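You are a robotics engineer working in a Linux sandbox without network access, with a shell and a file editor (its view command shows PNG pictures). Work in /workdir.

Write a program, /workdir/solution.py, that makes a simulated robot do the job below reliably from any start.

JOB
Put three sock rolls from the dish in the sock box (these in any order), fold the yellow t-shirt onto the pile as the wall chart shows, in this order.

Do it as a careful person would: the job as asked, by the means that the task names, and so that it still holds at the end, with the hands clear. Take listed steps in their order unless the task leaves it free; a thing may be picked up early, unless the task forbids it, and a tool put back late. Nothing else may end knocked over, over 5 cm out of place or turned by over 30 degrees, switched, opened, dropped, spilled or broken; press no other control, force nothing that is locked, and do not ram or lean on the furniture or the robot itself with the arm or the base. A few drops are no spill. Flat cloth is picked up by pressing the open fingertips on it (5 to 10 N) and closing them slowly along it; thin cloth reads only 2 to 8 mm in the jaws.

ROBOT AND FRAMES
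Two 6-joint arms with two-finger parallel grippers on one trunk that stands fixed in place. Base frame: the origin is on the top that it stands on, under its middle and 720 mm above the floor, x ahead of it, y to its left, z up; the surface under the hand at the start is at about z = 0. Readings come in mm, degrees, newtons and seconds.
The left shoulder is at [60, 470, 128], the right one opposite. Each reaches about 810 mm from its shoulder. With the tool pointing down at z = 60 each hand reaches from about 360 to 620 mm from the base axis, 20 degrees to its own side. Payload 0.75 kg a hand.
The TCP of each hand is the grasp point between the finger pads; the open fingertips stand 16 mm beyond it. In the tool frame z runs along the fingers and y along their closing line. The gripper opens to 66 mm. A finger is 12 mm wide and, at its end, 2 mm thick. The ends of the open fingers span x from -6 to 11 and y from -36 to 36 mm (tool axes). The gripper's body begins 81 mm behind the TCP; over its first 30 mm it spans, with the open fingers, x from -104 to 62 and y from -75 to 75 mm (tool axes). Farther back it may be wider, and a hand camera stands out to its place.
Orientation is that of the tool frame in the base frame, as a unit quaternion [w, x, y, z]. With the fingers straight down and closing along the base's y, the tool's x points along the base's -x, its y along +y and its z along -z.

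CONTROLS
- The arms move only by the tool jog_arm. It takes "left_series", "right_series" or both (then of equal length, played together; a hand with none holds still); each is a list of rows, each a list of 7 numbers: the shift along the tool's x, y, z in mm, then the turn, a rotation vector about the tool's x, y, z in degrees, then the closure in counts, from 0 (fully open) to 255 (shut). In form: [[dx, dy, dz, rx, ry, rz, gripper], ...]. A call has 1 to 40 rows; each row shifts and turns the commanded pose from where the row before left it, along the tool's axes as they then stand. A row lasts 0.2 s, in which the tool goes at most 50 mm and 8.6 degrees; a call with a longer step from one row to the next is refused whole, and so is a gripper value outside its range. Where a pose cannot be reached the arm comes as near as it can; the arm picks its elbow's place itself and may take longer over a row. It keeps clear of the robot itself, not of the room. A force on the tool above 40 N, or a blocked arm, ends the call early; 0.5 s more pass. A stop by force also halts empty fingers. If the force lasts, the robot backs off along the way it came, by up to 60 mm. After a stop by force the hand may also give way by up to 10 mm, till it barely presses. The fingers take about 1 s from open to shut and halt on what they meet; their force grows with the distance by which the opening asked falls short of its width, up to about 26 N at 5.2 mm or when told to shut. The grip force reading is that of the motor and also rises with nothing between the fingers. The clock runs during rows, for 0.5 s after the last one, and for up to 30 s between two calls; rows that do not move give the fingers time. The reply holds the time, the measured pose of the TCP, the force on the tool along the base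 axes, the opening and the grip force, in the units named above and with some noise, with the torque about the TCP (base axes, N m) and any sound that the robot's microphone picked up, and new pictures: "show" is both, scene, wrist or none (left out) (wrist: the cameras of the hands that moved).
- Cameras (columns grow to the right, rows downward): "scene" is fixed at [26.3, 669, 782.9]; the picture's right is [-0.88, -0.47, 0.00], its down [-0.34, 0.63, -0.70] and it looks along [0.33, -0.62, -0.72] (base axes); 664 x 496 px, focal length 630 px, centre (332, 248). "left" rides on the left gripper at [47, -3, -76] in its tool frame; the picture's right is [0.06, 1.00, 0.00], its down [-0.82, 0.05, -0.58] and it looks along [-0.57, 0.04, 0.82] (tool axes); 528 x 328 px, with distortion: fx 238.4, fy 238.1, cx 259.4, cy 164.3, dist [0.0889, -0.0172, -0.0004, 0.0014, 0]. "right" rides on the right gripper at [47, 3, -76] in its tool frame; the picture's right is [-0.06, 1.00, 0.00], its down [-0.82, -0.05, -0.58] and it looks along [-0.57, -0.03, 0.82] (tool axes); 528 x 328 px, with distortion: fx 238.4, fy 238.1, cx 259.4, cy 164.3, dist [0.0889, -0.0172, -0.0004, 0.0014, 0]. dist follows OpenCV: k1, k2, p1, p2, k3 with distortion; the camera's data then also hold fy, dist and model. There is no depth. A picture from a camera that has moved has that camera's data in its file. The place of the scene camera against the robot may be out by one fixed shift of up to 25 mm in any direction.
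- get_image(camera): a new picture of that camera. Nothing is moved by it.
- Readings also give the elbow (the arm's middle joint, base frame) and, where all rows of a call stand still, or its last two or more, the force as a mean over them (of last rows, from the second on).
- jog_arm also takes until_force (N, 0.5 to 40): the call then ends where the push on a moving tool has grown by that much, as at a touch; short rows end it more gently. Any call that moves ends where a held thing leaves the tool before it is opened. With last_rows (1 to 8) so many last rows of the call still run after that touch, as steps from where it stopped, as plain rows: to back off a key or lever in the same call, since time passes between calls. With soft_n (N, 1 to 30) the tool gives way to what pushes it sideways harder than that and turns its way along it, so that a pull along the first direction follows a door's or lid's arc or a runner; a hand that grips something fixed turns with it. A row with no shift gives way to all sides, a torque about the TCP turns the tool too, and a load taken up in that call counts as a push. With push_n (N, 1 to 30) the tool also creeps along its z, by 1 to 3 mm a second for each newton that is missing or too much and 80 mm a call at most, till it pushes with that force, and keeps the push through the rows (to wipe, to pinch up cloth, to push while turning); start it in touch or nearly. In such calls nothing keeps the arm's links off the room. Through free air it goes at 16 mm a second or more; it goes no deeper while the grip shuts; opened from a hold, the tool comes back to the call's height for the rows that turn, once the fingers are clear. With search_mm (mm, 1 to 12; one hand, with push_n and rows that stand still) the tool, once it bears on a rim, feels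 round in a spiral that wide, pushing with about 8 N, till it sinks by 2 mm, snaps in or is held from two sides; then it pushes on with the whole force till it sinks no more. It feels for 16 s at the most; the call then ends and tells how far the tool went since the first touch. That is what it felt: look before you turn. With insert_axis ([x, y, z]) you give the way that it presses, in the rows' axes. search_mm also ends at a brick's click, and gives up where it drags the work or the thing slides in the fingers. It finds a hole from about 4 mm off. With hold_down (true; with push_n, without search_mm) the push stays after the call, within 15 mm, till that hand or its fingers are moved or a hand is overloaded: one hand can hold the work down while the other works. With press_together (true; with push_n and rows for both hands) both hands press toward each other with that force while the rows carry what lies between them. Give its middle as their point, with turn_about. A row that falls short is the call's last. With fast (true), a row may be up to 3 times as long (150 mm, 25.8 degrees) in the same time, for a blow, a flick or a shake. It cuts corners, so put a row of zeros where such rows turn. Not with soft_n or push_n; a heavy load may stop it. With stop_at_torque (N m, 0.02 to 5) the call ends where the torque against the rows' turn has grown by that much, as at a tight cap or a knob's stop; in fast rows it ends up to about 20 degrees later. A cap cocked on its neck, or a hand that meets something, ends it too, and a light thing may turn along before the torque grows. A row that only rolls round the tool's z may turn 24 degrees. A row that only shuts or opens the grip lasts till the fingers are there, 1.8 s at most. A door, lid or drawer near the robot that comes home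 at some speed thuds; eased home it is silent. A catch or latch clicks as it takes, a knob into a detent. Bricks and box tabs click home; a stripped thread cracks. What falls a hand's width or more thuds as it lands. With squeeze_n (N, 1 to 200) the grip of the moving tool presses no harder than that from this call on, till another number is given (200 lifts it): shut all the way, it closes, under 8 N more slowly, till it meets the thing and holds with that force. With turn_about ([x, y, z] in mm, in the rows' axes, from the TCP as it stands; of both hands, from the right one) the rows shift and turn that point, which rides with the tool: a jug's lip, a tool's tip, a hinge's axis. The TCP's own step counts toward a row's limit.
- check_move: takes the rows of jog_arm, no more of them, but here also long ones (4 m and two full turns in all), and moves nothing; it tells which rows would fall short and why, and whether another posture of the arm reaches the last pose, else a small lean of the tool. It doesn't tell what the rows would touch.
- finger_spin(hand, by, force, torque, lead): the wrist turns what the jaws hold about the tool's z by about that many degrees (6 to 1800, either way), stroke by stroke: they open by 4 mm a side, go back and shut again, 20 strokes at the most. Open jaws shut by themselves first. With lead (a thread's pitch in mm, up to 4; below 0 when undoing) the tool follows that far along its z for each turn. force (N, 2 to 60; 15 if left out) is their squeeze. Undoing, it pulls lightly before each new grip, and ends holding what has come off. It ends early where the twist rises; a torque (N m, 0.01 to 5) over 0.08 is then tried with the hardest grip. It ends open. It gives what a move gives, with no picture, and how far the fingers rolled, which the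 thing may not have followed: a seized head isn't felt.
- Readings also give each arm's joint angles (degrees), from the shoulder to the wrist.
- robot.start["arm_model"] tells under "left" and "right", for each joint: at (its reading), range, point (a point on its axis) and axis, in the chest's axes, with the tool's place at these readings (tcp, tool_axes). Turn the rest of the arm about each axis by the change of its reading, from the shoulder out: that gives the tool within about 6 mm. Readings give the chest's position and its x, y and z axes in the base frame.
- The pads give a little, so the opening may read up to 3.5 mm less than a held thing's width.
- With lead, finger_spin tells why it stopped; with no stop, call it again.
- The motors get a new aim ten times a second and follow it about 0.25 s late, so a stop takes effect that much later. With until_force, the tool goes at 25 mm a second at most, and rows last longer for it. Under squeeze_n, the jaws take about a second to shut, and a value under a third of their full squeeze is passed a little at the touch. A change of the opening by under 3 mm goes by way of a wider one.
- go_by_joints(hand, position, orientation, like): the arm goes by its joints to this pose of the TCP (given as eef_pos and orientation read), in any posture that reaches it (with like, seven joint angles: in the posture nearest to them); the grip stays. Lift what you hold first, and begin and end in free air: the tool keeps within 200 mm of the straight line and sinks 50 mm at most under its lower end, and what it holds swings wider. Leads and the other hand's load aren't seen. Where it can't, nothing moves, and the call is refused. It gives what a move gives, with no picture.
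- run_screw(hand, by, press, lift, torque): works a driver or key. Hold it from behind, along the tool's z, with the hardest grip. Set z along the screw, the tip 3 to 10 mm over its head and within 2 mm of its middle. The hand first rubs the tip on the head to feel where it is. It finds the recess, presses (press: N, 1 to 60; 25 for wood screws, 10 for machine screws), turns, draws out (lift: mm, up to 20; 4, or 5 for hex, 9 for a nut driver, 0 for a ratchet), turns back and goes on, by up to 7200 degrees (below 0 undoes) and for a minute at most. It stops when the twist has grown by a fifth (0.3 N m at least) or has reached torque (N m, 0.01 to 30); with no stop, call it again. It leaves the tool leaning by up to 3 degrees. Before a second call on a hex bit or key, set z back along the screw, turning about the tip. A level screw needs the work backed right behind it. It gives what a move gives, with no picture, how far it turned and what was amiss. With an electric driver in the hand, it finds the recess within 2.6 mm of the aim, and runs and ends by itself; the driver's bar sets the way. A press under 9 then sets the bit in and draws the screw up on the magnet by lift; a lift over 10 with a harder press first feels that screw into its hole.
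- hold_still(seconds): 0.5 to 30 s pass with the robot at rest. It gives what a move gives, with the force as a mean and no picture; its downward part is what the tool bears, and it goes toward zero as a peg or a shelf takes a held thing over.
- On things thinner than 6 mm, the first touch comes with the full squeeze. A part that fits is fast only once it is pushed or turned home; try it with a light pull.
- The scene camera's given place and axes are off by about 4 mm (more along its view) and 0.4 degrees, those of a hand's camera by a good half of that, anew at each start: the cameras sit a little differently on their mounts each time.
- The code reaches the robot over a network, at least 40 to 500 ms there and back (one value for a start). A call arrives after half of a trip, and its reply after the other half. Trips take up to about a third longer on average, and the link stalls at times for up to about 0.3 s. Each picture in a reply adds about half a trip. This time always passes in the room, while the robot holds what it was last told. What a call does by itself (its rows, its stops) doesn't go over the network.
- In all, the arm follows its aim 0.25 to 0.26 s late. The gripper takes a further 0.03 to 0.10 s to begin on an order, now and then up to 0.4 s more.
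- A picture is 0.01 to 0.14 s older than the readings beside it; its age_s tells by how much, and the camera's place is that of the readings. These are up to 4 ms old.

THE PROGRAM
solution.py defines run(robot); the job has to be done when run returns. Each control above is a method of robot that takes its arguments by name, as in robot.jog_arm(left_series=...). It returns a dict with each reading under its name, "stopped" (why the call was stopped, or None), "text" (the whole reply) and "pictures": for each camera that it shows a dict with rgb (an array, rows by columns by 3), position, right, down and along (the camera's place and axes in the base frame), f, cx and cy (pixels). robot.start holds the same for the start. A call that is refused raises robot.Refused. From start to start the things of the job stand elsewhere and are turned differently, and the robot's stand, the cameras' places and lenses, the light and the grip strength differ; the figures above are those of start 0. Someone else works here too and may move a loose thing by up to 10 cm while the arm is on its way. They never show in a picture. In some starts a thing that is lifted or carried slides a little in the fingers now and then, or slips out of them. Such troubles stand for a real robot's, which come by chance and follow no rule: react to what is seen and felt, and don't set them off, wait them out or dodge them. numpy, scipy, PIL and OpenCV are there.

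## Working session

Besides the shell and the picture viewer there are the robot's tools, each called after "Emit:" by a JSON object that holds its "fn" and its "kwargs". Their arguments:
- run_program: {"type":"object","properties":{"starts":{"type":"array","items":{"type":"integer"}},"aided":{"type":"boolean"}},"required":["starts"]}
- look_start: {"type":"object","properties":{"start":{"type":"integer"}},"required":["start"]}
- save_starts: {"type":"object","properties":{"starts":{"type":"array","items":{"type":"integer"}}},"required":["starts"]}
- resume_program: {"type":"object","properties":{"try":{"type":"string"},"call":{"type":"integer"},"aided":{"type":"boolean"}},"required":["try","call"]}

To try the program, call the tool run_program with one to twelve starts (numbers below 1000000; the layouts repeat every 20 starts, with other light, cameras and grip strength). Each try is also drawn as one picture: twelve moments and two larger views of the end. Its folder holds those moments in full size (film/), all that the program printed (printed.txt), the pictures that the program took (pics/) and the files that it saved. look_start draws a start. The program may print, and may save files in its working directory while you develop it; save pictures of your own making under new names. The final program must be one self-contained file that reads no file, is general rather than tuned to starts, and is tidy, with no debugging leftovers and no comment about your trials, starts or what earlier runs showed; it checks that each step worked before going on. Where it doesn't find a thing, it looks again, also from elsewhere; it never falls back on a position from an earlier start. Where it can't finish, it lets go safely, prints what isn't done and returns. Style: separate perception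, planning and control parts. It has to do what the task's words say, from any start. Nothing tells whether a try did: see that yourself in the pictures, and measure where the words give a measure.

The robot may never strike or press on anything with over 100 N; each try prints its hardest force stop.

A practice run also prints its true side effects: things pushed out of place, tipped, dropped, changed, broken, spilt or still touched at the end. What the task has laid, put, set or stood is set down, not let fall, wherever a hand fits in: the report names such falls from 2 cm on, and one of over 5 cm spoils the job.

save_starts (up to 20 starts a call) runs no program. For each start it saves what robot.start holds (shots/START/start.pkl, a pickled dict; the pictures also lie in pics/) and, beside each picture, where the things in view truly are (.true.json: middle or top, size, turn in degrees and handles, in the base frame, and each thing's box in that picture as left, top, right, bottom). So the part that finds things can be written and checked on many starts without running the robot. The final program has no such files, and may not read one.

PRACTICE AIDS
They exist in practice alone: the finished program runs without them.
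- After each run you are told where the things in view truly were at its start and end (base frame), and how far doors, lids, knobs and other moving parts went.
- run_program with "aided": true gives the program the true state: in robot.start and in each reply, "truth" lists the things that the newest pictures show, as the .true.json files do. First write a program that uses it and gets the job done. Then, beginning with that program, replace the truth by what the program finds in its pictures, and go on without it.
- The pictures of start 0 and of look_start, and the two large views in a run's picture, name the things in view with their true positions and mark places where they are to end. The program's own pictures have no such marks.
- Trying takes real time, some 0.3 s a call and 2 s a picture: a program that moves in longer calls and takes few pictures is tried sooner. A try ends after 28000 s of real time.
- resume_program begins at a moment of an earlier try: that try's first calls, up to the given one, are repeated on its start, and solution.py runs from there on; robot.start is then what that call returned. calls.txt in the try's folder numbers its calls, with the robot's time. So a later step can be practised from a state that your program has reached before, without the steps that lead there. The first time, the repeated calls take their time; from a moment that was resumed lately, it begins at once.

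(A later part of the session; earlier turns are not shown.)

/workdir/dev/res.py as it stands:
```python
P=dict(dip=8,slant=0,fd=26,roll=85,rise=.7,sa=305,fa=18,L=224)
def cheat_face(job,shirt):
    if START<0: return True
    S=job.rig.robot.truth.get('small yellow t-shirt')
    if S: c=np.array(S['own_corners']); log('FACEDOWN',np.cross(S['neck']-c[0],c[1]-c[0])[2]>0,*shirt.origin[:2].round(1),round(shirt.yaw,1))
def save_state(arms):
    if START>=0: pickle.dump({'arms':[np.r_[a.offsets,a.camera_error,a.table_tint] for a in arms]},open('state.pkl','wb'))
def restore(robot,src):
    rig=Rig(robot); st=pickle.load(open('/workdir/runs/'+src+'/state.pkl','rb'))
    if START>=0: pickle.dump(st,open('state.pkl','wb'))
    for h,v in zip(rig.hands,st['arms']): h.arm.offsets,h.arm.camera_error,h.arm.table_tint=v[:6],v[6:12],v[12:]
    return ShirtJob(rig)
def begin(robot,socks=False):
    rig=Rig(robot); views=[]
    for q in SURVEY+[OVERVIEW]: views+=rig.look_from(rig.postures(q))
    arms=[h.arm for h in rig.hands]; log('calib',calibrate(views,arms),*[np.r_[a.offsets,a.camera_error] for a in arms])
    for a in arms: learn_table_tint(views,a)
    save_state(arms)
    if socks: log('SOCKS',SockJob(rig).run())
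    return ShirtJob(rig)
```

```bash
cd /workdir && cat src/20_perception.py
```

```text
# ---------------------------------------------------------------------------
# Perception: pictures and calibration
# ---------------------------------------------------------------------------

# A finger's corners in tool axes, y counted outward from its pad.
FINGER = np.array([[-7, -1.5, 17], [12, -1.5, 17], [-7, 4, 17], [12, 4, 17],
                   [-40, 10, -58], [31, 6, -58], [-40, 40, -58], [31, 30, -58]], float)


def disc(radius):
    return cv2.getStructuringElement(cv2.MORPH_ELLIPSE, (2 * radius + 1,) * 2)


def opened(mask, radius):
    return cv2.morphologyEx(mask.astype(np.uint8), cv2.MORPH_OPEN, disc(radius)) > 0


def grown(mask, radius):
    return cv2.dilate(mask.astype(np.uint8), disc(radius)) > 0


def blobs(mask, least):
    """The connected parts of a mask with at least so many cells, largest first."""
    _, labels, stats, _ = cv2.connectedComponentsWithStats(mask.astype(np.uint8))
    sizes = stats[:, cv2.CC_STAT_AREA]
    return [labels == k for k in np.argsort(-sizes) if k > 0 and sizes[k] >= least]


class View:
    """A hand camera's picture, placed by the arm's calibrated joints."""

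    def __init__(self, picture, arm, joints, gap):
        self.rgb, self.arm, self.joints = np.asarray(picture["rgb"]), arm, joints
        self.lens = np.array([[picture["f"], 0, picture["cx"]], [0, picture["fy"], picture["cy"]],
                              [0, 0, 1]], float)
        self.distortion = np.array(picture["dist"], float)
        tool = arm.forward(joints)
        self.mount = Pose(tool.axes.T @ (picture["position"] - tool.tip),
                          tool.axes.T @ np.array([picture[k] for k in ("right", "down", "along")]).T)
        self.clear = self._clear_of_fingers(gap)

    def camera(self):
        tool = self.arm.forward(self.joints + self.arm.offsets)
        twist, shift = self.arm.camera_error.reshape(2, 3)
        return tool.tip + tool.axes @ (self.mount.tip + shift), tool.axes @ self.mount.axes @ turn(*twist)

    def _pixels(self, seen):
        """Pixels of points given in the camera's axes."""
        flat = seen[..., :2] / np.maximum(seen[..., 2:], 1.0)
        r2 = np.minimum((flat * flat).sum(-1, keepdims=True), 3.0)
        flat = flat * (1 + self.distortion[0] * r2 + self.distortion[1] * r2 * r2)
        return flat * self.lens.diagonal()[:2] + self.lens[:2, 2]

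    def _clear_of_fingers(self, gap):
        clear = np.pad(np.ones(np.subtract(self.rgb.shape[:2], 2), np.uint8), 1)
        for side in (1, -1):
            corners = (FINGER + [0, gap / 2, 0]) * [1, side, 1] - TIP
            pixels = self._pixels((corners - self.mount.tip) @ self.mount.axes)
            cv2.fillConvexPoly(clear, cv2.convexHull(pixels.astype(np.int32)), 0)
        return clear > 0

    def project(self, points):
        origin, axes = self.camera()
        return self._pixels((points - origin) @ axes)

    def bearings(self, pixels):
        """Unit rays through pixels, in the camera's axes."""
        flat = cv2.undistortPoints(np.reshape(pixels, (-1, 1, 2)).astype(float), self.lens, self.distortion)
        rays = np.c_[flat[:, 0], np.ones(len(flat))]
        return rays / np.linalg.norm(rays, axis=1, keepdims=True)

    def tints(self):
        """The log ratios red to green and green to blue, which shadows hardly change."""
        return -np.diff(np.log(cv2.GaussianBlur(self.rgb.astype(np.float32), (0, 0), 0.8) + 6))

    def robot_parts(self):
        """Pixels that show the fingers or something else dark and grey."""
        red, yellow = np.moveaxis(self.tints(), 2, 0)
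        dark = (self.rgb.max(2) < 62) & (np.abs(red - 0.1) < 0.22) & (np.abs(yellow - 0.1) < 0.25)
        return ~self.clear | opened(dark, 3)

    def sample(self, image, points):
        """The image's values where the points of a two-dimensional array appear; 0 outside."""
        pixels = np.clip(self.project(points), -9, 9999).astype(np.float32)
        return cv2.remap(image.astype(np.float32), pixels[..., 0], pixels[..., 1], cv2.INTER_LINEAR)


def common_rays(views):
    """Pairs of rays to the same spot from two views, as view indices and bearings."""
    sift, matcher = cv2.SIFT_create(nfeatures=900, contrastThreshold=0.02), cv2.BFMatcher()
    features = {}
    for index, view in enumerate(views):
        usable = ~grown(view.robot_parts(), 5)
        points, marks = sift.detectAndCompute(view.rgb[..., 1].copy(), usable.astype(np.uint8))
        if len(points) > 1:
            features[index] = view.bearings([p.pt for p in points]), np.sqrt(marks)
    pairs = []
    for i, j in combinations(features, 2):
        for best, second in matcher.knnMatch(features[i][1], features[j][1], k=2):
            if best.distance < 0.75 * second.distance:
                pairs.append((i, j, features[i][0][best.queryIdx], features[j][0][best.trainIdx]))
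    return [np.array(column) for column in zip(*pairs)]


def calibrate(views, arms):
    """Set the joint and camera errors at which the rays to common spots meet; tell how many do."""
    first, second, bearings_a, bearings_b = common_rays(views)
    likely = np.tile([0.8, 0.4, 0.4, 2.0, 1.5, 2.5] + [0.15] * 3 + [1.5] * 3, len(arms))

    def misses(errors):
        for arm, part in zip(arms, errors.reshape(-1, 2, 6)):
            arm.offsets, arm.camera_error = part
        origins, axes = map(np.array, zip(*(view.camera() for view in views)))
        a = np.einsum("nij,nj->ni", axes[first], bearings_a)
        b = np.einsum("nij,nj->ni", axes[second], bearings_b)
        base = origins[second] - origins[first]
        plane_a, plane_b = np.cross(base, a), np.cross(base, b)
        return np.degrees((plane_a * b).sum(1) / np.sqrt((plane_a ** 2 + plane_b ** 2).sum(1) + 1))

    errors = np.zeros(len(likely))
    for slack in (4.0, 2.0, 1.0, 0.5, 0.3, 0.2, 0.2, 0.2):
        excess = (misses(errors) / slack) ** 2
        weights = 1 / (slack * np.sqrt((1 + excess) * (1 + excess / 4)))
        errors = least_squares(lambda x: np.r_[weights * misses(x), x / likely], errors,
                               x_scale=likely, max_nfev=4).x
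    return int((np.abs(misses(errors)) < 0.3).sum())


# ---------------------------------------------------------------------------
# Perception: things on the table
# ---------------------------------------------------------------------------

CELL = 2.0
GRID = np.stack(np.meshgrid(np.arange(-60, 690, CELL), np.arange(-640, 590, CELL), 0.0,
                            indexing="ij"), -1)[:, :, 0]

# Positive where a pixel's tints, less the table's, are those of the colour.
COLOURS = {
    "yellow": lambda red, yellow: yellow - 0.27,
    "red": lambda red, yellow: np.minimum(red - 0.36, -yellow),
    "pink": lambda red, yellow: np.minimum(red - 0.05, -yellow - 0.22),
    "blue": lambda red, yellow: -red - 0.36,
    "neither shirt nor table": lambda red, yellow: np.maximum(-red - 0.25, -yellow - 0.17),
}
SOCK_AREA, SOCK_MIDDLE, BOX_RIM, PILE_TOP = 2500.0, 22.0, 55.0, 42.0

# The spread shirt's outline on one side, along and across from the middle of the hem.
HALF_WIDTH, SHIRT_LENGTH = 156.0, 428.0
HEM_END = [(0, 0), (0, HALF_WIDTH), (110, HALF_WIDTH)]
INSIDE_FLANK = [(110, 148), (258, 148), (380, 126)]
COLLAR_END = [(415, 0), (SHIRT_LENGTH, 55), (398, 120)]
SLEEVE_TIP = (325, 232)
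HALF_SHIRT = np.array([(0, 0), (0, HALF_WIDTH), (245, HALF_WIDTH), (245, 182), SLEEVE_TIP, (392, 133),
                       (SHIRT_LENGTH, 55), (415, 0)])

NECKLINE_SHOWS = 1.5

Block = namedtuple("Block", "frame length width")


def learn_table_tint(views, arm):
    samples = []
    for view in (view for view in views if view.arm is arm):
        spots = GRID[80:350:4, 50:570:4]
        samples.append(view.sample(view.tints(), spots)[view.sample(view.clear, spots) > 0.99])
    arm.table_tint = np.median(np.concatenate(samples), axis=0)


def colour_at(view, colour, points):
    """For a two-dimensional array of points: 1 where the colour shows, -1 where another, 0 unseen."""
    score = COLOURS[colour](*np.moveaxis(view.tints() - view.arm.table_tint, 2, 0))
    layers = view.sample(np.dstack([score, ~grown(view.robot_parts(), 1)]), points)
    return (np.sign(layers[..., 0]) * (layers[..., 1] > 0.99)).astype(np.int8)


def top_view(view, colour, z=0.0):
    """Where the colour shows on the table's grid, raised to a height."""
    return colour_at(view, colour, GRID + z * UP)


def agreed(views, colour, z):
    """Where some view shows the colour and none shows another."""
    seen = np.array([top_view(view, colour, z) for view in views])
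    return (seen.max(0) > 0) & (seen.min(0) >= 0)


def cells_at(points):
    cells = np.clip((np.asarray(points)[..., :2] - GRID[0, 0, :2]) / CELL, 0, np.subtract(GRID.shape[:2], 1))
    return tuple(cells.round().astype(int).T)


def outline_points(*polylines):
    """Evenly spaced (along, across) points on half outlines and on their mirror images."""
    legs = [np.linspace(a, b, int(length(np.subtract(b, a)) / 10), endpoint=False)
            for line in polylines for a, b in zip(line, line[1:])]
    return np.concatenate(legs + [leg * [1, -1] for leg in legs])


class Patch:
    """A connected area on the table's grid."""

    def __init__(self, mask):
        self.mask = mask
        self.area, self.centre = mask.sum() * CELL ** 2, GRID[mask].mean(0)
        contours, _ = cv2.findContours(mask.astype(np.uint8), cv2.RETR_EXTERNAL, cv2.CHAIN_APPROX_NONE)
        self.contour = max(contours, key=len)
        self.rim = tuple(self.contour[:, 0, ::-1].T)
        self.outline = GRID[self.rim]

    def corners(self):
        hull = cv2.approxPolyDP(cv2.convexHull(self.contour), 5 / CELL, True)
        return GRID[tuple(hull[:, 0, ::-1].T)]

    def covers(self, points):
        return self.mask[cells_at(points)]

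    def extreme(self, toward, near=None, within=np.inf):
        """The outline's farthest point in a direction, optionally only of those near a place."""
        points = self.outline
        if near is not None:
            distances = np.linalg.norm(points - at_height(near), axis=1)
            points = points[distances <= max(within, distances.min() + 5)]
        return points[points @ toward >= (points @ toward).max() - 1.5].mean(0)

    def exit(self, start, toward):
        """Where a line through a point, followed in a direction, last leaves the patch."""
        line = Frame(start, heading(toward))
        along, across = line.local(self.outline)
        return line.point(along[np.abs(across) <= np.abs(across).min() + 3].max())

    def fit(self, frame, template):
        """The frame near the given one that lays the template on the outline, and the gaps."""
        tree = cKDTree(self.outline)

        def gaps(x):
            return tree.query(Frame(x, x[2]).place(template))[0]

        x = minimize(lambda x: np.log1p((gaps(x) / 6) ** 2).mean(), [*frame.origin[:2], frame.yaw],
                     method="Nelder-Mead", options={"xatol": 0.1, "initial_simplex": np.add(
                         [*frame.origin[:2], frame.yaw], np.eye(4, 3) * [8, 8, 2])}).x
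        return Frame(x, x[2]), gaps(x)


def largest_patch(mask, least_area):
    parts = blobs(opened(mask, 1), least_area / CELL ** 2)
    return Patch(parts[0]) if parts else None


def find_block(view, colour, low, high):
    """The rectangle round a coloured thing that reaches from one height to another."""
    seen = top_view(view, colour, high)
    patch = largest_patch(seen > 0, 14000)
    if patch is None:
        return None
    upper = patch.outline[~grown(seen == 0, 2)[patch.rim]]
    if len(upper) < 0.85 * len(patch.outline):
        return None
    origin = view.camera()[0]
    lower = origin + (upper - origin) * (origin[2] - low) / (origin[2] - high)

    def reaches(yaw):
        """How far the outline's rays are sure to be from the middle, toward the four sides."""
        sides = np.array([direction(yaw + angle) for angle in (0, 90, 180, 270)]).T
        return np.minimum((upper - patch.centre) @ sides, (lower - patch.centre) @ sides)

    yaw = cv2.minAreaRect(patch.outline[:, :2].astype(np.float32))[2]
    yaw = least_squares(lambda x: (reaches(x[0]) - x[1:]).max(1),
                        [yaw, *np.percentile(reaches(yaw), 92, axis=0)], loss="cauchy", f_scale=2).x[0]
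    front, left, back, right = np.percentile(reaches(yaw), 97, axis=0)
    middle = Frame(patch.centre, yaw).point((front - back) / 2, (left - right) / 2)
    if front + back > left + right:
        return Block(Frame(middle, yaw), front + back, left + right)
    return Block(Frame(middle, yaw + 90), left + right, front + back)


def find_box(view):
    return find_block(view, "blue", 0.0, BOX_RIM)


def find_socks(view):
    """A frame for each sock roll that is seen whole, along its length."""
    seen, socks = top_view(view, "red", SOCK_MIDDLE), []
    unseen = grown(view.sample(view.clear, GRID + SOCK_MIDDLE * UP) < 0.99, 1)
    for blob in blobs(opened(seen > 0, 2), 0.5 * SOCK_AREA / CELL ** 2):
        points = GRID[blob]
        ray = unit(view.camera()[0] - points.mean(0))
        count = max(1, round(len(points) * CELL ** 2 * ray[2] / SOCK_AREA))
        if count > 3 or unseen[blob].sum() > 12:
            continue
        _, labels, _ = cv2.kmeans(points.astype(np.float32), count, None,
                                  (cv2.TERM_CRITERIA_MAX_ITER, 20, 0), 4, cv2.KMEANS_PP_CENTERS)
        for part in (points[labels[:, 0] == k] for k in range(count)):
            slant = ray[:2] / ray[2] * 9.0  # the roll's height smears it along the line of sight
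            spread = np.cov(part[:, :2].T) - np.outer(slant, slant)
            socks.append(Frame(part.mean(0), heading(np.linalg.eigh(spread)[1][:, 1])))
    return socks


def collar_first(view, colour, block, z):
    """The block turned so that it points at the end where the shoulders slope off."""
    along, across = block.frame.local(GRID)
    ends = (np.abs(np.abs(along) - block.length / 2 + 10) < 10) & (np.abs(across) < block.width / 2)
    bare = ends & (top_view(view, colour, z) < 0)
    if bare[along > 0].sum() >= bare[along < 0].sum():
        return block
    return block._replace(frame=Frame(block.frame.origin, block.frame.yaw + 180))


def find_pile(view):
    pile = find_block(view, "pink", PILE_TOP - 16, PILE_TOP - 5)
    return pile and collar_first(view, "pink", pile, PILE_TOP - 8)


class Clutter:
    """Where other things stand on the table. What the shirt covers stays as it was last seen."""

    def __init__(self):
        self.distances = np.full(GRID.shape[:2], np.inf)

    def update(self, views, cloth):
        taken = opened(agreed(views, "neither shirt nor table", 8.0), 3)
        taken |= (self.distances == 0) & grown(cloth.mask, 3)
        self.distances = CELL * cv2.distanceTransform((~taken).astype(np.uint8), cv2.DIST_L2, 5)

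    def room(self, points):
        return self.distances[cells_at(points)]


# ---------------------------------------------------------------------------
# Perception: the shirt
# ---------------------------------------------------------------------------

def find_cloth(views, z=4.0):
    return largest_patch(agreed(views, "yellow", z), 6000)


def hangs_under(view, tip):
    """Whether cloth hangs in the air under a point."""
    spots = np.array([[tip + [x, 0, -z] for x in range(-90, 91, 10)] for z in range(200, 321, 20)])
    return (colour_at(view, "yellow", spots) > 0).mean() > 0.1


def refine_cloth(cloth, view, z=4.0):
    """The footprint with what a view from close by shows of it put in."""
    seen = top_view(view, "yellow", z)
    near = np.linalg.norm(GRID - at_height(view.camera()[0]), axis=2) < 150
    return largest_patch(np.where(near & (seen != 0), seen > 0, cloth.mask), 6000) or cloth


def find_lie(cloth):
    """The frame of the whole shirt that contains the cloth and shares most of its outline."""
    corner = np.array([-400, -600])
    polygon = (np.r_[HALF_SHIRT, HALF_SHIRT[::-1] * [1, -1]] - corner) / CELL
    inside = cv2.fillPoly(np.zeros((600, 600), np.uint8), [polygon[:, ::-1].astype(np.int32)], 1)
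    depth, distance = (CELL * cv2.distanceTransform(mask, cv2.DIST_L2, 5) for mask in (inside, 1 - inside))
    merit = np.exp(-((depth + distance) / 11) ** 2) - np.clip((distance - 8) / 20, 0, 1.5)
    centres = np.stack(np.meshgrid(range(110, 350, 8), range(-96, 97, 8)), -1).reshape(-1, 1, 2)
    fits = []
    for frame in (Frame(cloth.centre, yaw) for yaw in range(0, 360, 6)):
        cells = np.clip((np.transpose(frame.local(cloth.outline[::6])) + centres - corner) / CELL, 0, 599)
        merits = merit[tuple(cells.astype(int).T)].mean(0)
        fits.append((merits.max(), Frame(frame.point(*-centres[merits.argmax(), 0]), frame.yaw)))
    return max(fits, key=lambda fit: fit[0])[1]


def find_hem(cloth):
    """A frame at a square end of the hem's width that faces the robot, pointing into the cloth."""
    best, least = None, 6.5
    for a, b in combinations(cloth.corners() if cloth.area > 65000 else [], 2):
        frame = Frame((a + b) / 2, wrap(heading(b - a) + 90, 180))
        if (abs(length(b - a) - 2 * HALF_WIDTH) < 50 and abs(frame.yaw) < 40
                and frame.local(cloth.outline)[0].min() > -45):
            frame, gaps = cloth.fit(frame, outline_points(HEM_END))
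            if gaps.mean() < least:
                best, least = frame, gaps.mean()
    log("hem", best and (round(least, 1), best.origin, round(best.yaw)), cloth.area)  #DEV
    return best


def find_flat_shirt(cloth, hem, slack):
    """The frame from the hem's middle toward the collar, if the body lies flat."""
    frame, gaps = cloth.fit(hem, outline_points(HEM_END, COLLAR_END))
    lacking = 1 - cloth.covers(frame.place(outline_points(INSIDE_FLANK))).mean()
    log("body", frame.origin, round(frame.yaw, 1), gaps.mean().round(1), round(lacking, 2))  #DEV
    return frame if gaps.mean() < 4.5 * slack and lacking < 0.07 * slack ** 2 else None


def find_neckline(view, shirt, z=3.0, leeway=14):
    """How clearly a thin dark line follows the deep curve of the collar's front, and where across."""
    half = 56 + leeway
    spots = np.stack(np.meshgrid(np.arange(320.0, 420), np.arange(-half, half + 1), indexing="ij"), -1)
    shade = np.log(view.sample(view.rgb[..., 1], shirt.place(spots) + z * UP) + 6)
    lines = cv2.GaussianBlur(shade, (0, 0), 3.0) - cv2.GaussianBlur(shade, (0, 0), 1.2)
    across, middles = np.arange(-36, 37), np.arange(-leeway, leeway + 1, 2)
    curves = [[lines[low + (bend * across ** 2).astype(int), half + middle + across] for middle in middles]
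              for low in range(42 - leeway, 40 + leeway) for bend in (0.009, 0.011, 0.0135)]
    strengths = np.percentile(curves, 35, axis=2).max(0) / np.median(np.abs(lines))
    return strengths.max(), middles[strengths.argmax()]


def edge_distance(view, start, outward):
    """How far from a point the cloth ends in a direction, seen from close by; None if hidden."""
    spots = np.stack(np.meshgrid(np.arange(45.0, 140), np.arange(-30.0, 31, 5)), -1)
    seen = colour_at(view, "yellow", Frame(start, heading(outward)).place(spots) + 11 * UP)
    ends = [spots[0, k, 0] for line in seen for k in np.flatnonzero(np.diff(line) == -2)[-1:]]
    return float(np.median(ends)) if len(ends) > 3 else None


def find_oblong(cloth, yaw):
    """The rectangle of folded cloth, pointing roughly at a yaw, and how far the outline strays."""
    def strays(x):
        along, across = Frame(x, x[2]).local(cloth.outline)
        return np.maximum(np.abs(along) - x[3], np.abs(across) - x[4])

    reaches = np.percentile(np.abs(Frame(cloth.centre, yaw).local(cloth.outline)), 80, axis=1)
    x = least_squares(strays, [*cloth.centre[:2], yaw, *reaches], loss="cauchy", f_scale=3).x
    frame = Frame(x, x[2])
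    collar = np.percentile(frame.local(cloth.outline)[0], 98)
    log("OBLONG", frame.point((collar - x[3]) / 2)[:2], np.array([frame.yaw, collar + x[3], 2 * x[4], strays(x).max(), strays(x).min()]))  #DEV
    return Block(Frame(frame.point((collar - x[3]) / 2), x[2]), collar + x[3], 2 * x[4]), strays(x).max()


def long_axis(cloth, yaw):
    """The heading of the cloth's longer side that is nearer to a yaw."""
    _, (first, second), angle = cv2.minAreaRect(cloth.outline[:, :2].astype(np.float32))
    return yaw + wrap(angle + 90 * (second > first) - yaw, 180)


def find_heights(views, cloth, base):
    """The heights of the cloth's upper face above a base: those at which the views agree."""
    def grain(view):
        shade = np.log(view.rgb[..., :2].astype(np.float32) + 6).mean(2)
        fine = cv2.GaussianBlur(shade, (0, 0), 0.7) - cv2.GaussianBlur(shade, (0, 0), 3.0)
        return np.dstack([np.tanh(fine / 0.03), ~grown(view.robot_parts(), 4)])

    window = tuple(slice(max(0, cells.min() - 5), cells.max() + 5) for cells in cloth.rim)
    grains, heights, mismatch = [grain(view) for view in views], np.arange(-4.0, 72, 2), []
    for z in base + heights:
        seen = [view.sample(image, GRID[window] + z * UP).T for view, image in zip(views, grains)]
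        sums = sum((a[1] * b[1] > 0.99) * np.array([(a[0] - b[0]) ** 2, a[0] ** 2 + b[0] ** 2])
                   for a, b in combinations(seen, 2))
        mismatch.append(np.divide(*gaussian_filter(sums + 1e-7, (0, 2.6, 2.6))).T)
    best = (mismatch + gaussian_filter(mismatch, (2, 6, 6))).argmin(0)
    return gaussian_filter(median_filter(heights[best], 7), 1.5)[~grown(~cloth.mask, 6)[window]]


Packet = namedtuple("Packet", "frame length width stray lump collar")


def find_packet(views, yaw, base):
    """The folded shirt on a base: its rectangle, what sticks out and stands up, its collar's offset."""
    cloth = find_cloth(views[-1:], base + 18)
    if cloth is None:
        return None
    (frame, long, wide), stray = find_oblong(cloth, yaw)
    heights = find_heights(views, cloth, base)
    strength, collar = find_neckline(views[-1], Frame(frame.point(long / 2 - SHIRT_LENGTH), frame.yaw),
                                     base + 16, 24)
    log("PACKET", base, np.array([long, wide, stray, cloth.area / long / wide * 100, heights.max(), np.median(heights), strength, collar]))  #DEV
    return Packet(frame, long, wide, stray, heights.max() - np.median(heights),
                  collar if strength > NECKLINE_SHOWS else np.inf)
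```

```bash
cd /workdir && cat src/00_head.py src/10_geometry.py dev/proxy.py build.sh
```

```text
"""Put the sock rolls in their box, then fold the yellow t-shirt onto the pile.

Lengths are in mm, angles in degrees, forces in newtons, places in the base frame.
"""
import re
from collections import namedtuple
from itertools import combinations, permutations

import cv2
import numpy as np
from scipy.ndimage import gaussian_filter, median_filter
from scipy.optimize import least_squares, minimize
from scipy.spatial import cKDTree
from scipy.spatial.transform import Rotation
# ---------------------------------------------------------------------------
# Geometry
# ---------------------------------------------------------------------------

UP = np.array([0.0, 0.0, 1.0])
TIP = np.array([2.5, 0.0, 16.0])  # middle of the fingertips from the TCP, tool axes

Pose = namedtuple("Pose", "tip axes")


def turn(x=0.0, y=0.0, z=0.0):
    """Rotation matrix of a rotation vector in degrees."""
    return cv2.Rodrigues(np.radians([x, y, z]).astype(float))[0]


def turn_between(first, second):
    """Rotation vector in degrees, in the first frame's axes, that leads to the second."""
    return Rotation.from_matrix(first.T @ second).as_rotvec(degrees=True)


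def length(vector):
    return float(np.linalg.norm(vector))


def unit(vector):
    return vector / max(length(vector), 1e-9)


def heading(vector):
    return float(np.degrees(np.arctan2(vector[1], vector[0])))


def direction(angle):
    return np.array([np.cos(np.radians(angle)), np.sin(np.radians(angle)), 0.0])


def wrap(angle, period=360.0):
    return (angle + period / 2) % period - period / 2


def at_height(point, z=0.0):
    return np.array([point[0], point[1], z], float)


def attitude_of(pose):
    """Yaw, pitch and lean of a pose, as Arm.pose takes them."""
    ahead, sideways, fingers = (pose.axes * [-1, 1, 1]).T
    return heading(ahead), np.degrees(np.arcsin(ahead[2])), heading([-fingers[2], sideways[2]])


class Frame:
    """A level frame on the table: 'along' points at its yaw, 'across' to the left of that."""

    def __init__(self, origin, yaw):
        self.origin, self.yaw = at_height(origin), wrap(yaw)
        self.along, self.across = direction(yaw), direction(yaw + 90)

    def point(self, along, across=0.0, z=0.0):
        return self.origin + along * self.along + across * self.across + z * UP

    def place(self, template):
        """The base-frame points of an array of (along, across) pairs."""
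        return self.origin + template @ [self.along, self.across]

    def local(self, points):
        """The along and across coordinates of base-frame points."""
        offset = np.asarray(points)[..., :2] - self.origin[:2]
        return offset @ self.along[:2], offset @ self.across[:2]


class Arm:
    """Kinematics of one arm. Joints: base, shoulder, elbow, forearm roll, wrist, tool roll."""

    UPPER, FORE, HAND, SLANT = 305.94, 300.0, 199.8, 11.31
    REACH = 590.0  # shoulder to wrist, short of a straight elbow
    ELBOW_ROOM = 80.0  # how far the elbow may stand outside its shoulder
    BODY = np.array([[x, y, -97.0] for x in (-104, 62) for y in (-75, 75)])
    TILTS = np.array([(p, l) for p in range(-40, 81) for l in range(-50, 51, 2)], float)
    TILTED = Rotation.from_euler("YX", TILTS * [-1, 1], degrees=True).as_matrix() * [-1, 1, -1]

    def __init__(self, side):
        self.side = side
        self.shoulder = np.array([60.0, 470.0 * side, 128.0])
        self.offsets = np.zeros(6)  # true joint angles less their readings
        self.camera_error = np.zeros(6)  # the camera's turn and shift on its mount
        self.table_tint = np.zeros(2)  # how this arm's camera sees the table's colour

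    def forward(self, q):
        base = turn(z=q[0])
        elbow = self.shoulder + self.UPPER * (base @ turn(y=q[1] + self.SLANT))[:, 2]
        forearm = base @ turn(y=q[1] + q[2])
        axes = forearm @ turn(z=q[3]) @ turn(y=q[4]) @ turn(z=q[5])
        return Pose(elbow + self.FORE * forearm[:, 2] + axes @ (TIP + self.HAND * UP), axes)

    def inverse(self, pose):
        """The joint angles for a pose; with many tool axes, an array for each joint."""
        x, y, z = (pose.tip - pose.axes @ (TIP + self.HAND * UP) - self.shoulder).T
        span, excess = np.sqrt(x * x + y * y + z * z), self.UPPER ** 2 - self.FORE ** 2
        upper = np.arccos(np.clip((span ** 2 + excess) / (2 * self.UPPER * span), -1, 1))
        fore = np.arccos(np.clip((span ** 2 - excess) / (2 * self.FORE * span), -1, 1))
        base, slope = np.arctan2(y, x), np.arctan2(np.hypot(x, y), z) + fore
        forearm = Rotation.from_euler("ZY", np.stack([base, slope], -1)).as_matrix()
        hand = np.einsum("...ki,...kj->ij...", forearm, pose.axes)
        slant = np.radians(self.SLANT)
        return np.degrees([base, slope - fore - upper - slant, upper + fore + slant,
                           np.arctan2(hand[1, 2], hand[0, 2]), np.arccos(np.clip(hand[2, 2], -1, 1)),
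                           np.arctan2(hand[2, 1], -hand[2, 0])])

    def pose(self, tip, yaw, pitch=0.0, lean=0.0):
        """The pose at this fingertip place whose tilt is nearest to the one asked and in reach.

        The jaws close across the yaw. Pitch points the fingers toward the yaw and keeps both
        tips level; lean points them to the left of it.
        """
        axes = turn(z=yaw) @ self.TILTED
        base, shoulder, elbow, twist, bend, roll = self.inverse(Pose(tip, axes))
        wrist = tip - axes @ (TIP + self.HAND * UP) - self.shoulder
        elbow_radius = self.UPPER * np.sin(np.radians(shoulder + self.SLANT))
        lowest = tip[2] + (axes[:, 2] @ self.BODY.T).min(1)
        faults = [np.linalg.norm(wrist, axis=1) - self.REACH, 110 - np.hypot(*wrist.T[:2]),
                  shoulder - 66, elbow - 170, bend - 120, 18 - bend, np.abs(twist) - 120,
                  np.abs(wrap(twist + roll) - twist) - 166, 25 - lowest,
                  self.side * elbow_radius * np.sin(np.radians(base)) - self.ELBOW_ROOM]
        cost = (self.TILTS - [pitch, lean]) ** 2 @ [1, 3] + 1e3 * np.maximum(faults, 0).sum(0)
        return Pose(np.array(tip, float), axes[cost.argmin()])

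    def azimuth(self, point):
        return heading(point[:2] - self.shoulder[:2])

    def easy_yaw(self, point, yaw):
        """Of the two yaws with this closing line, the one that faces away from the shoulder."""
        return self.azimuth(point) + wrap(yaw - self.azimuth(point), 180)

    def mirrored(self, q):
        """This arm's version of a posture of the left arm."""
        return np.array(q, float) * [self.side, 1, 1, self.side, 1, self.side]
# ===== dev logging =====
import os, sys, time, pickle, traceback
np.set_printoptions(precision=1, suppress=True, linewidth=220)
cv2.setNumThreads(1)
START = int(re.findall(r'start(\d+)', os.getcwd())[-1]) if 'start' in os.getcwd() else -1
def log(*a):
    if START < 0: return print(*a)
    with open('log.txt', 'a') as f: print(*a, file=f)
class Proxy:
    me = None
    def __init__(s, robot):
        s.r, s.n, s.t0, s.truth, s.rig = robot, 0, time.time(), {}, None
        s.Refused = robot.Refused; s.start = robot.start; Proxy.me = s
        if 'left_width' not in s.start: s.start = robot.hold_still(seconds=0.5); s.n = 1
        s.last = s.start; s.rec('start', s.start)
    def tag(s):
        f = sys._getframe(2); names = []
        while f and len(names) < 2:
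            n = f.f_code.co_name
            if n not in ('jog', 'run', 'look_from') and n[0] not in '<_' and not (n == 'look' and 'hand' in f.f_locals): names.append(n)
            f = f.f_back
        return '.'.join(names[::-1])
    def rec(s, tag, r, rows=0):
        d = {k: v for k, v in {**{k: v for k, v in s.last.items() if k not in ('pictures', 'truth')}, **r}.items() if k != 'arm_model'}; d['tag'] = tag; d['n'] = s.n
        d['pictures'] = {c: dict(p, rgb=cv2.imencode('.png' if c != 'scene' else '.jpg', p['rgb'])[1]) for c, p in (r.get('pictures') or {}).items()}
        if s.rig: d['offsets'] = {h.name: h.arm.offsets.copy() for h in s.rig.hands}; d['aim'] = {h.name: (h.joints.copy(), h.sense.copy(), h.gap) for h in s.rig.hands}
        for t in r.get('truth') or []: s.truth[t['name']] = t
        with open('log.pkl', 'ab') as f: pickle.dump(d, f)
        out = []
        if 'left_width' in r:
            s.last = r
            for h in (s.rig.hands if s.rig else []):
                h.reading = r; out.append(f"| {h.name[0]} {h.tip.round().astype(int)} e{(h.tip - h.aim.tip).round().astype(int)} F{h.force.round().astype(int)} w{h.width}")
        log(s.n, tag, f"r{rows} t{r.get('time_s')} real{time.time() - s.t0:.0f}" if out else '', (r.get('stopped') or '')[:70], *out); s.n += 1
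    def jog_arm(s, **k):
        r = s.r.jog_arm(**k); s.rec(s.tag(), r, len(k.get('left_series') or k['right_series'])); return r
    def get_image(s, **k):
        r = s.r.get_image(**k); s.rec(s.tag() + ' img', r); return r
    def hold_still(s, **k):
        r = s.r.hold_still(**k); s.rec(s.tag(), r); return r
def snap(tag, cam='scene'):
    s = Proxy.me; r = s.r.get_image(camera=cam); s.rec('snap ' + tag, r)
    S = s.truth.get('small yellow t-shirt')
    if S and any(t['name'] == S['name'] for t in r.get('truth') or []): log('    truth', np.array(S['own_corners'] + [S['neck']]).astype(int).tolist(), 'top', S['top_z'], 'c', S['centre'])
_init = Rig.__init__
def _rig_init(self, robot): _init(self, robot); robot.rig = self
Rig.__init__ = _rig_init
_run = run
def run(robot):
    try: _run(Proxy(robot))
    except Exception: log(traceback.format_exc()); print(traceback.format_exc().splitlines()[-1][:150])
#!/bin/bash
# build.sh [dev files...]  (no args: final)
cd /workdir
python3 - "$@" <<'P'
import sys,glob,re
parts=[open(f).read().strip('\n') for f in sorted(glob.glob('src/*.py'))]
if len(sys.argv)>1: parts+=[open(f).read().strip('\n') for f in sys.argv[1:] if f!='dev']+[open('dev/proxy.py').read()]
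t='\n\n\n'.join(parts).rstrip('\n')+'\n'
if len(sys.argv)==1: t=''.join(l for l in t.splitlines(True) if not l.rstrip().endswith('#DEV'))
open('solution.py','w').write(t); compile(t,'solution.py','exec'); print('built',t.count('\n'),'lines')
P
```

```bash
cd /workdir && ./build.sh dev/res.py dev/x8.py
```

```text
built 1655 lines
```

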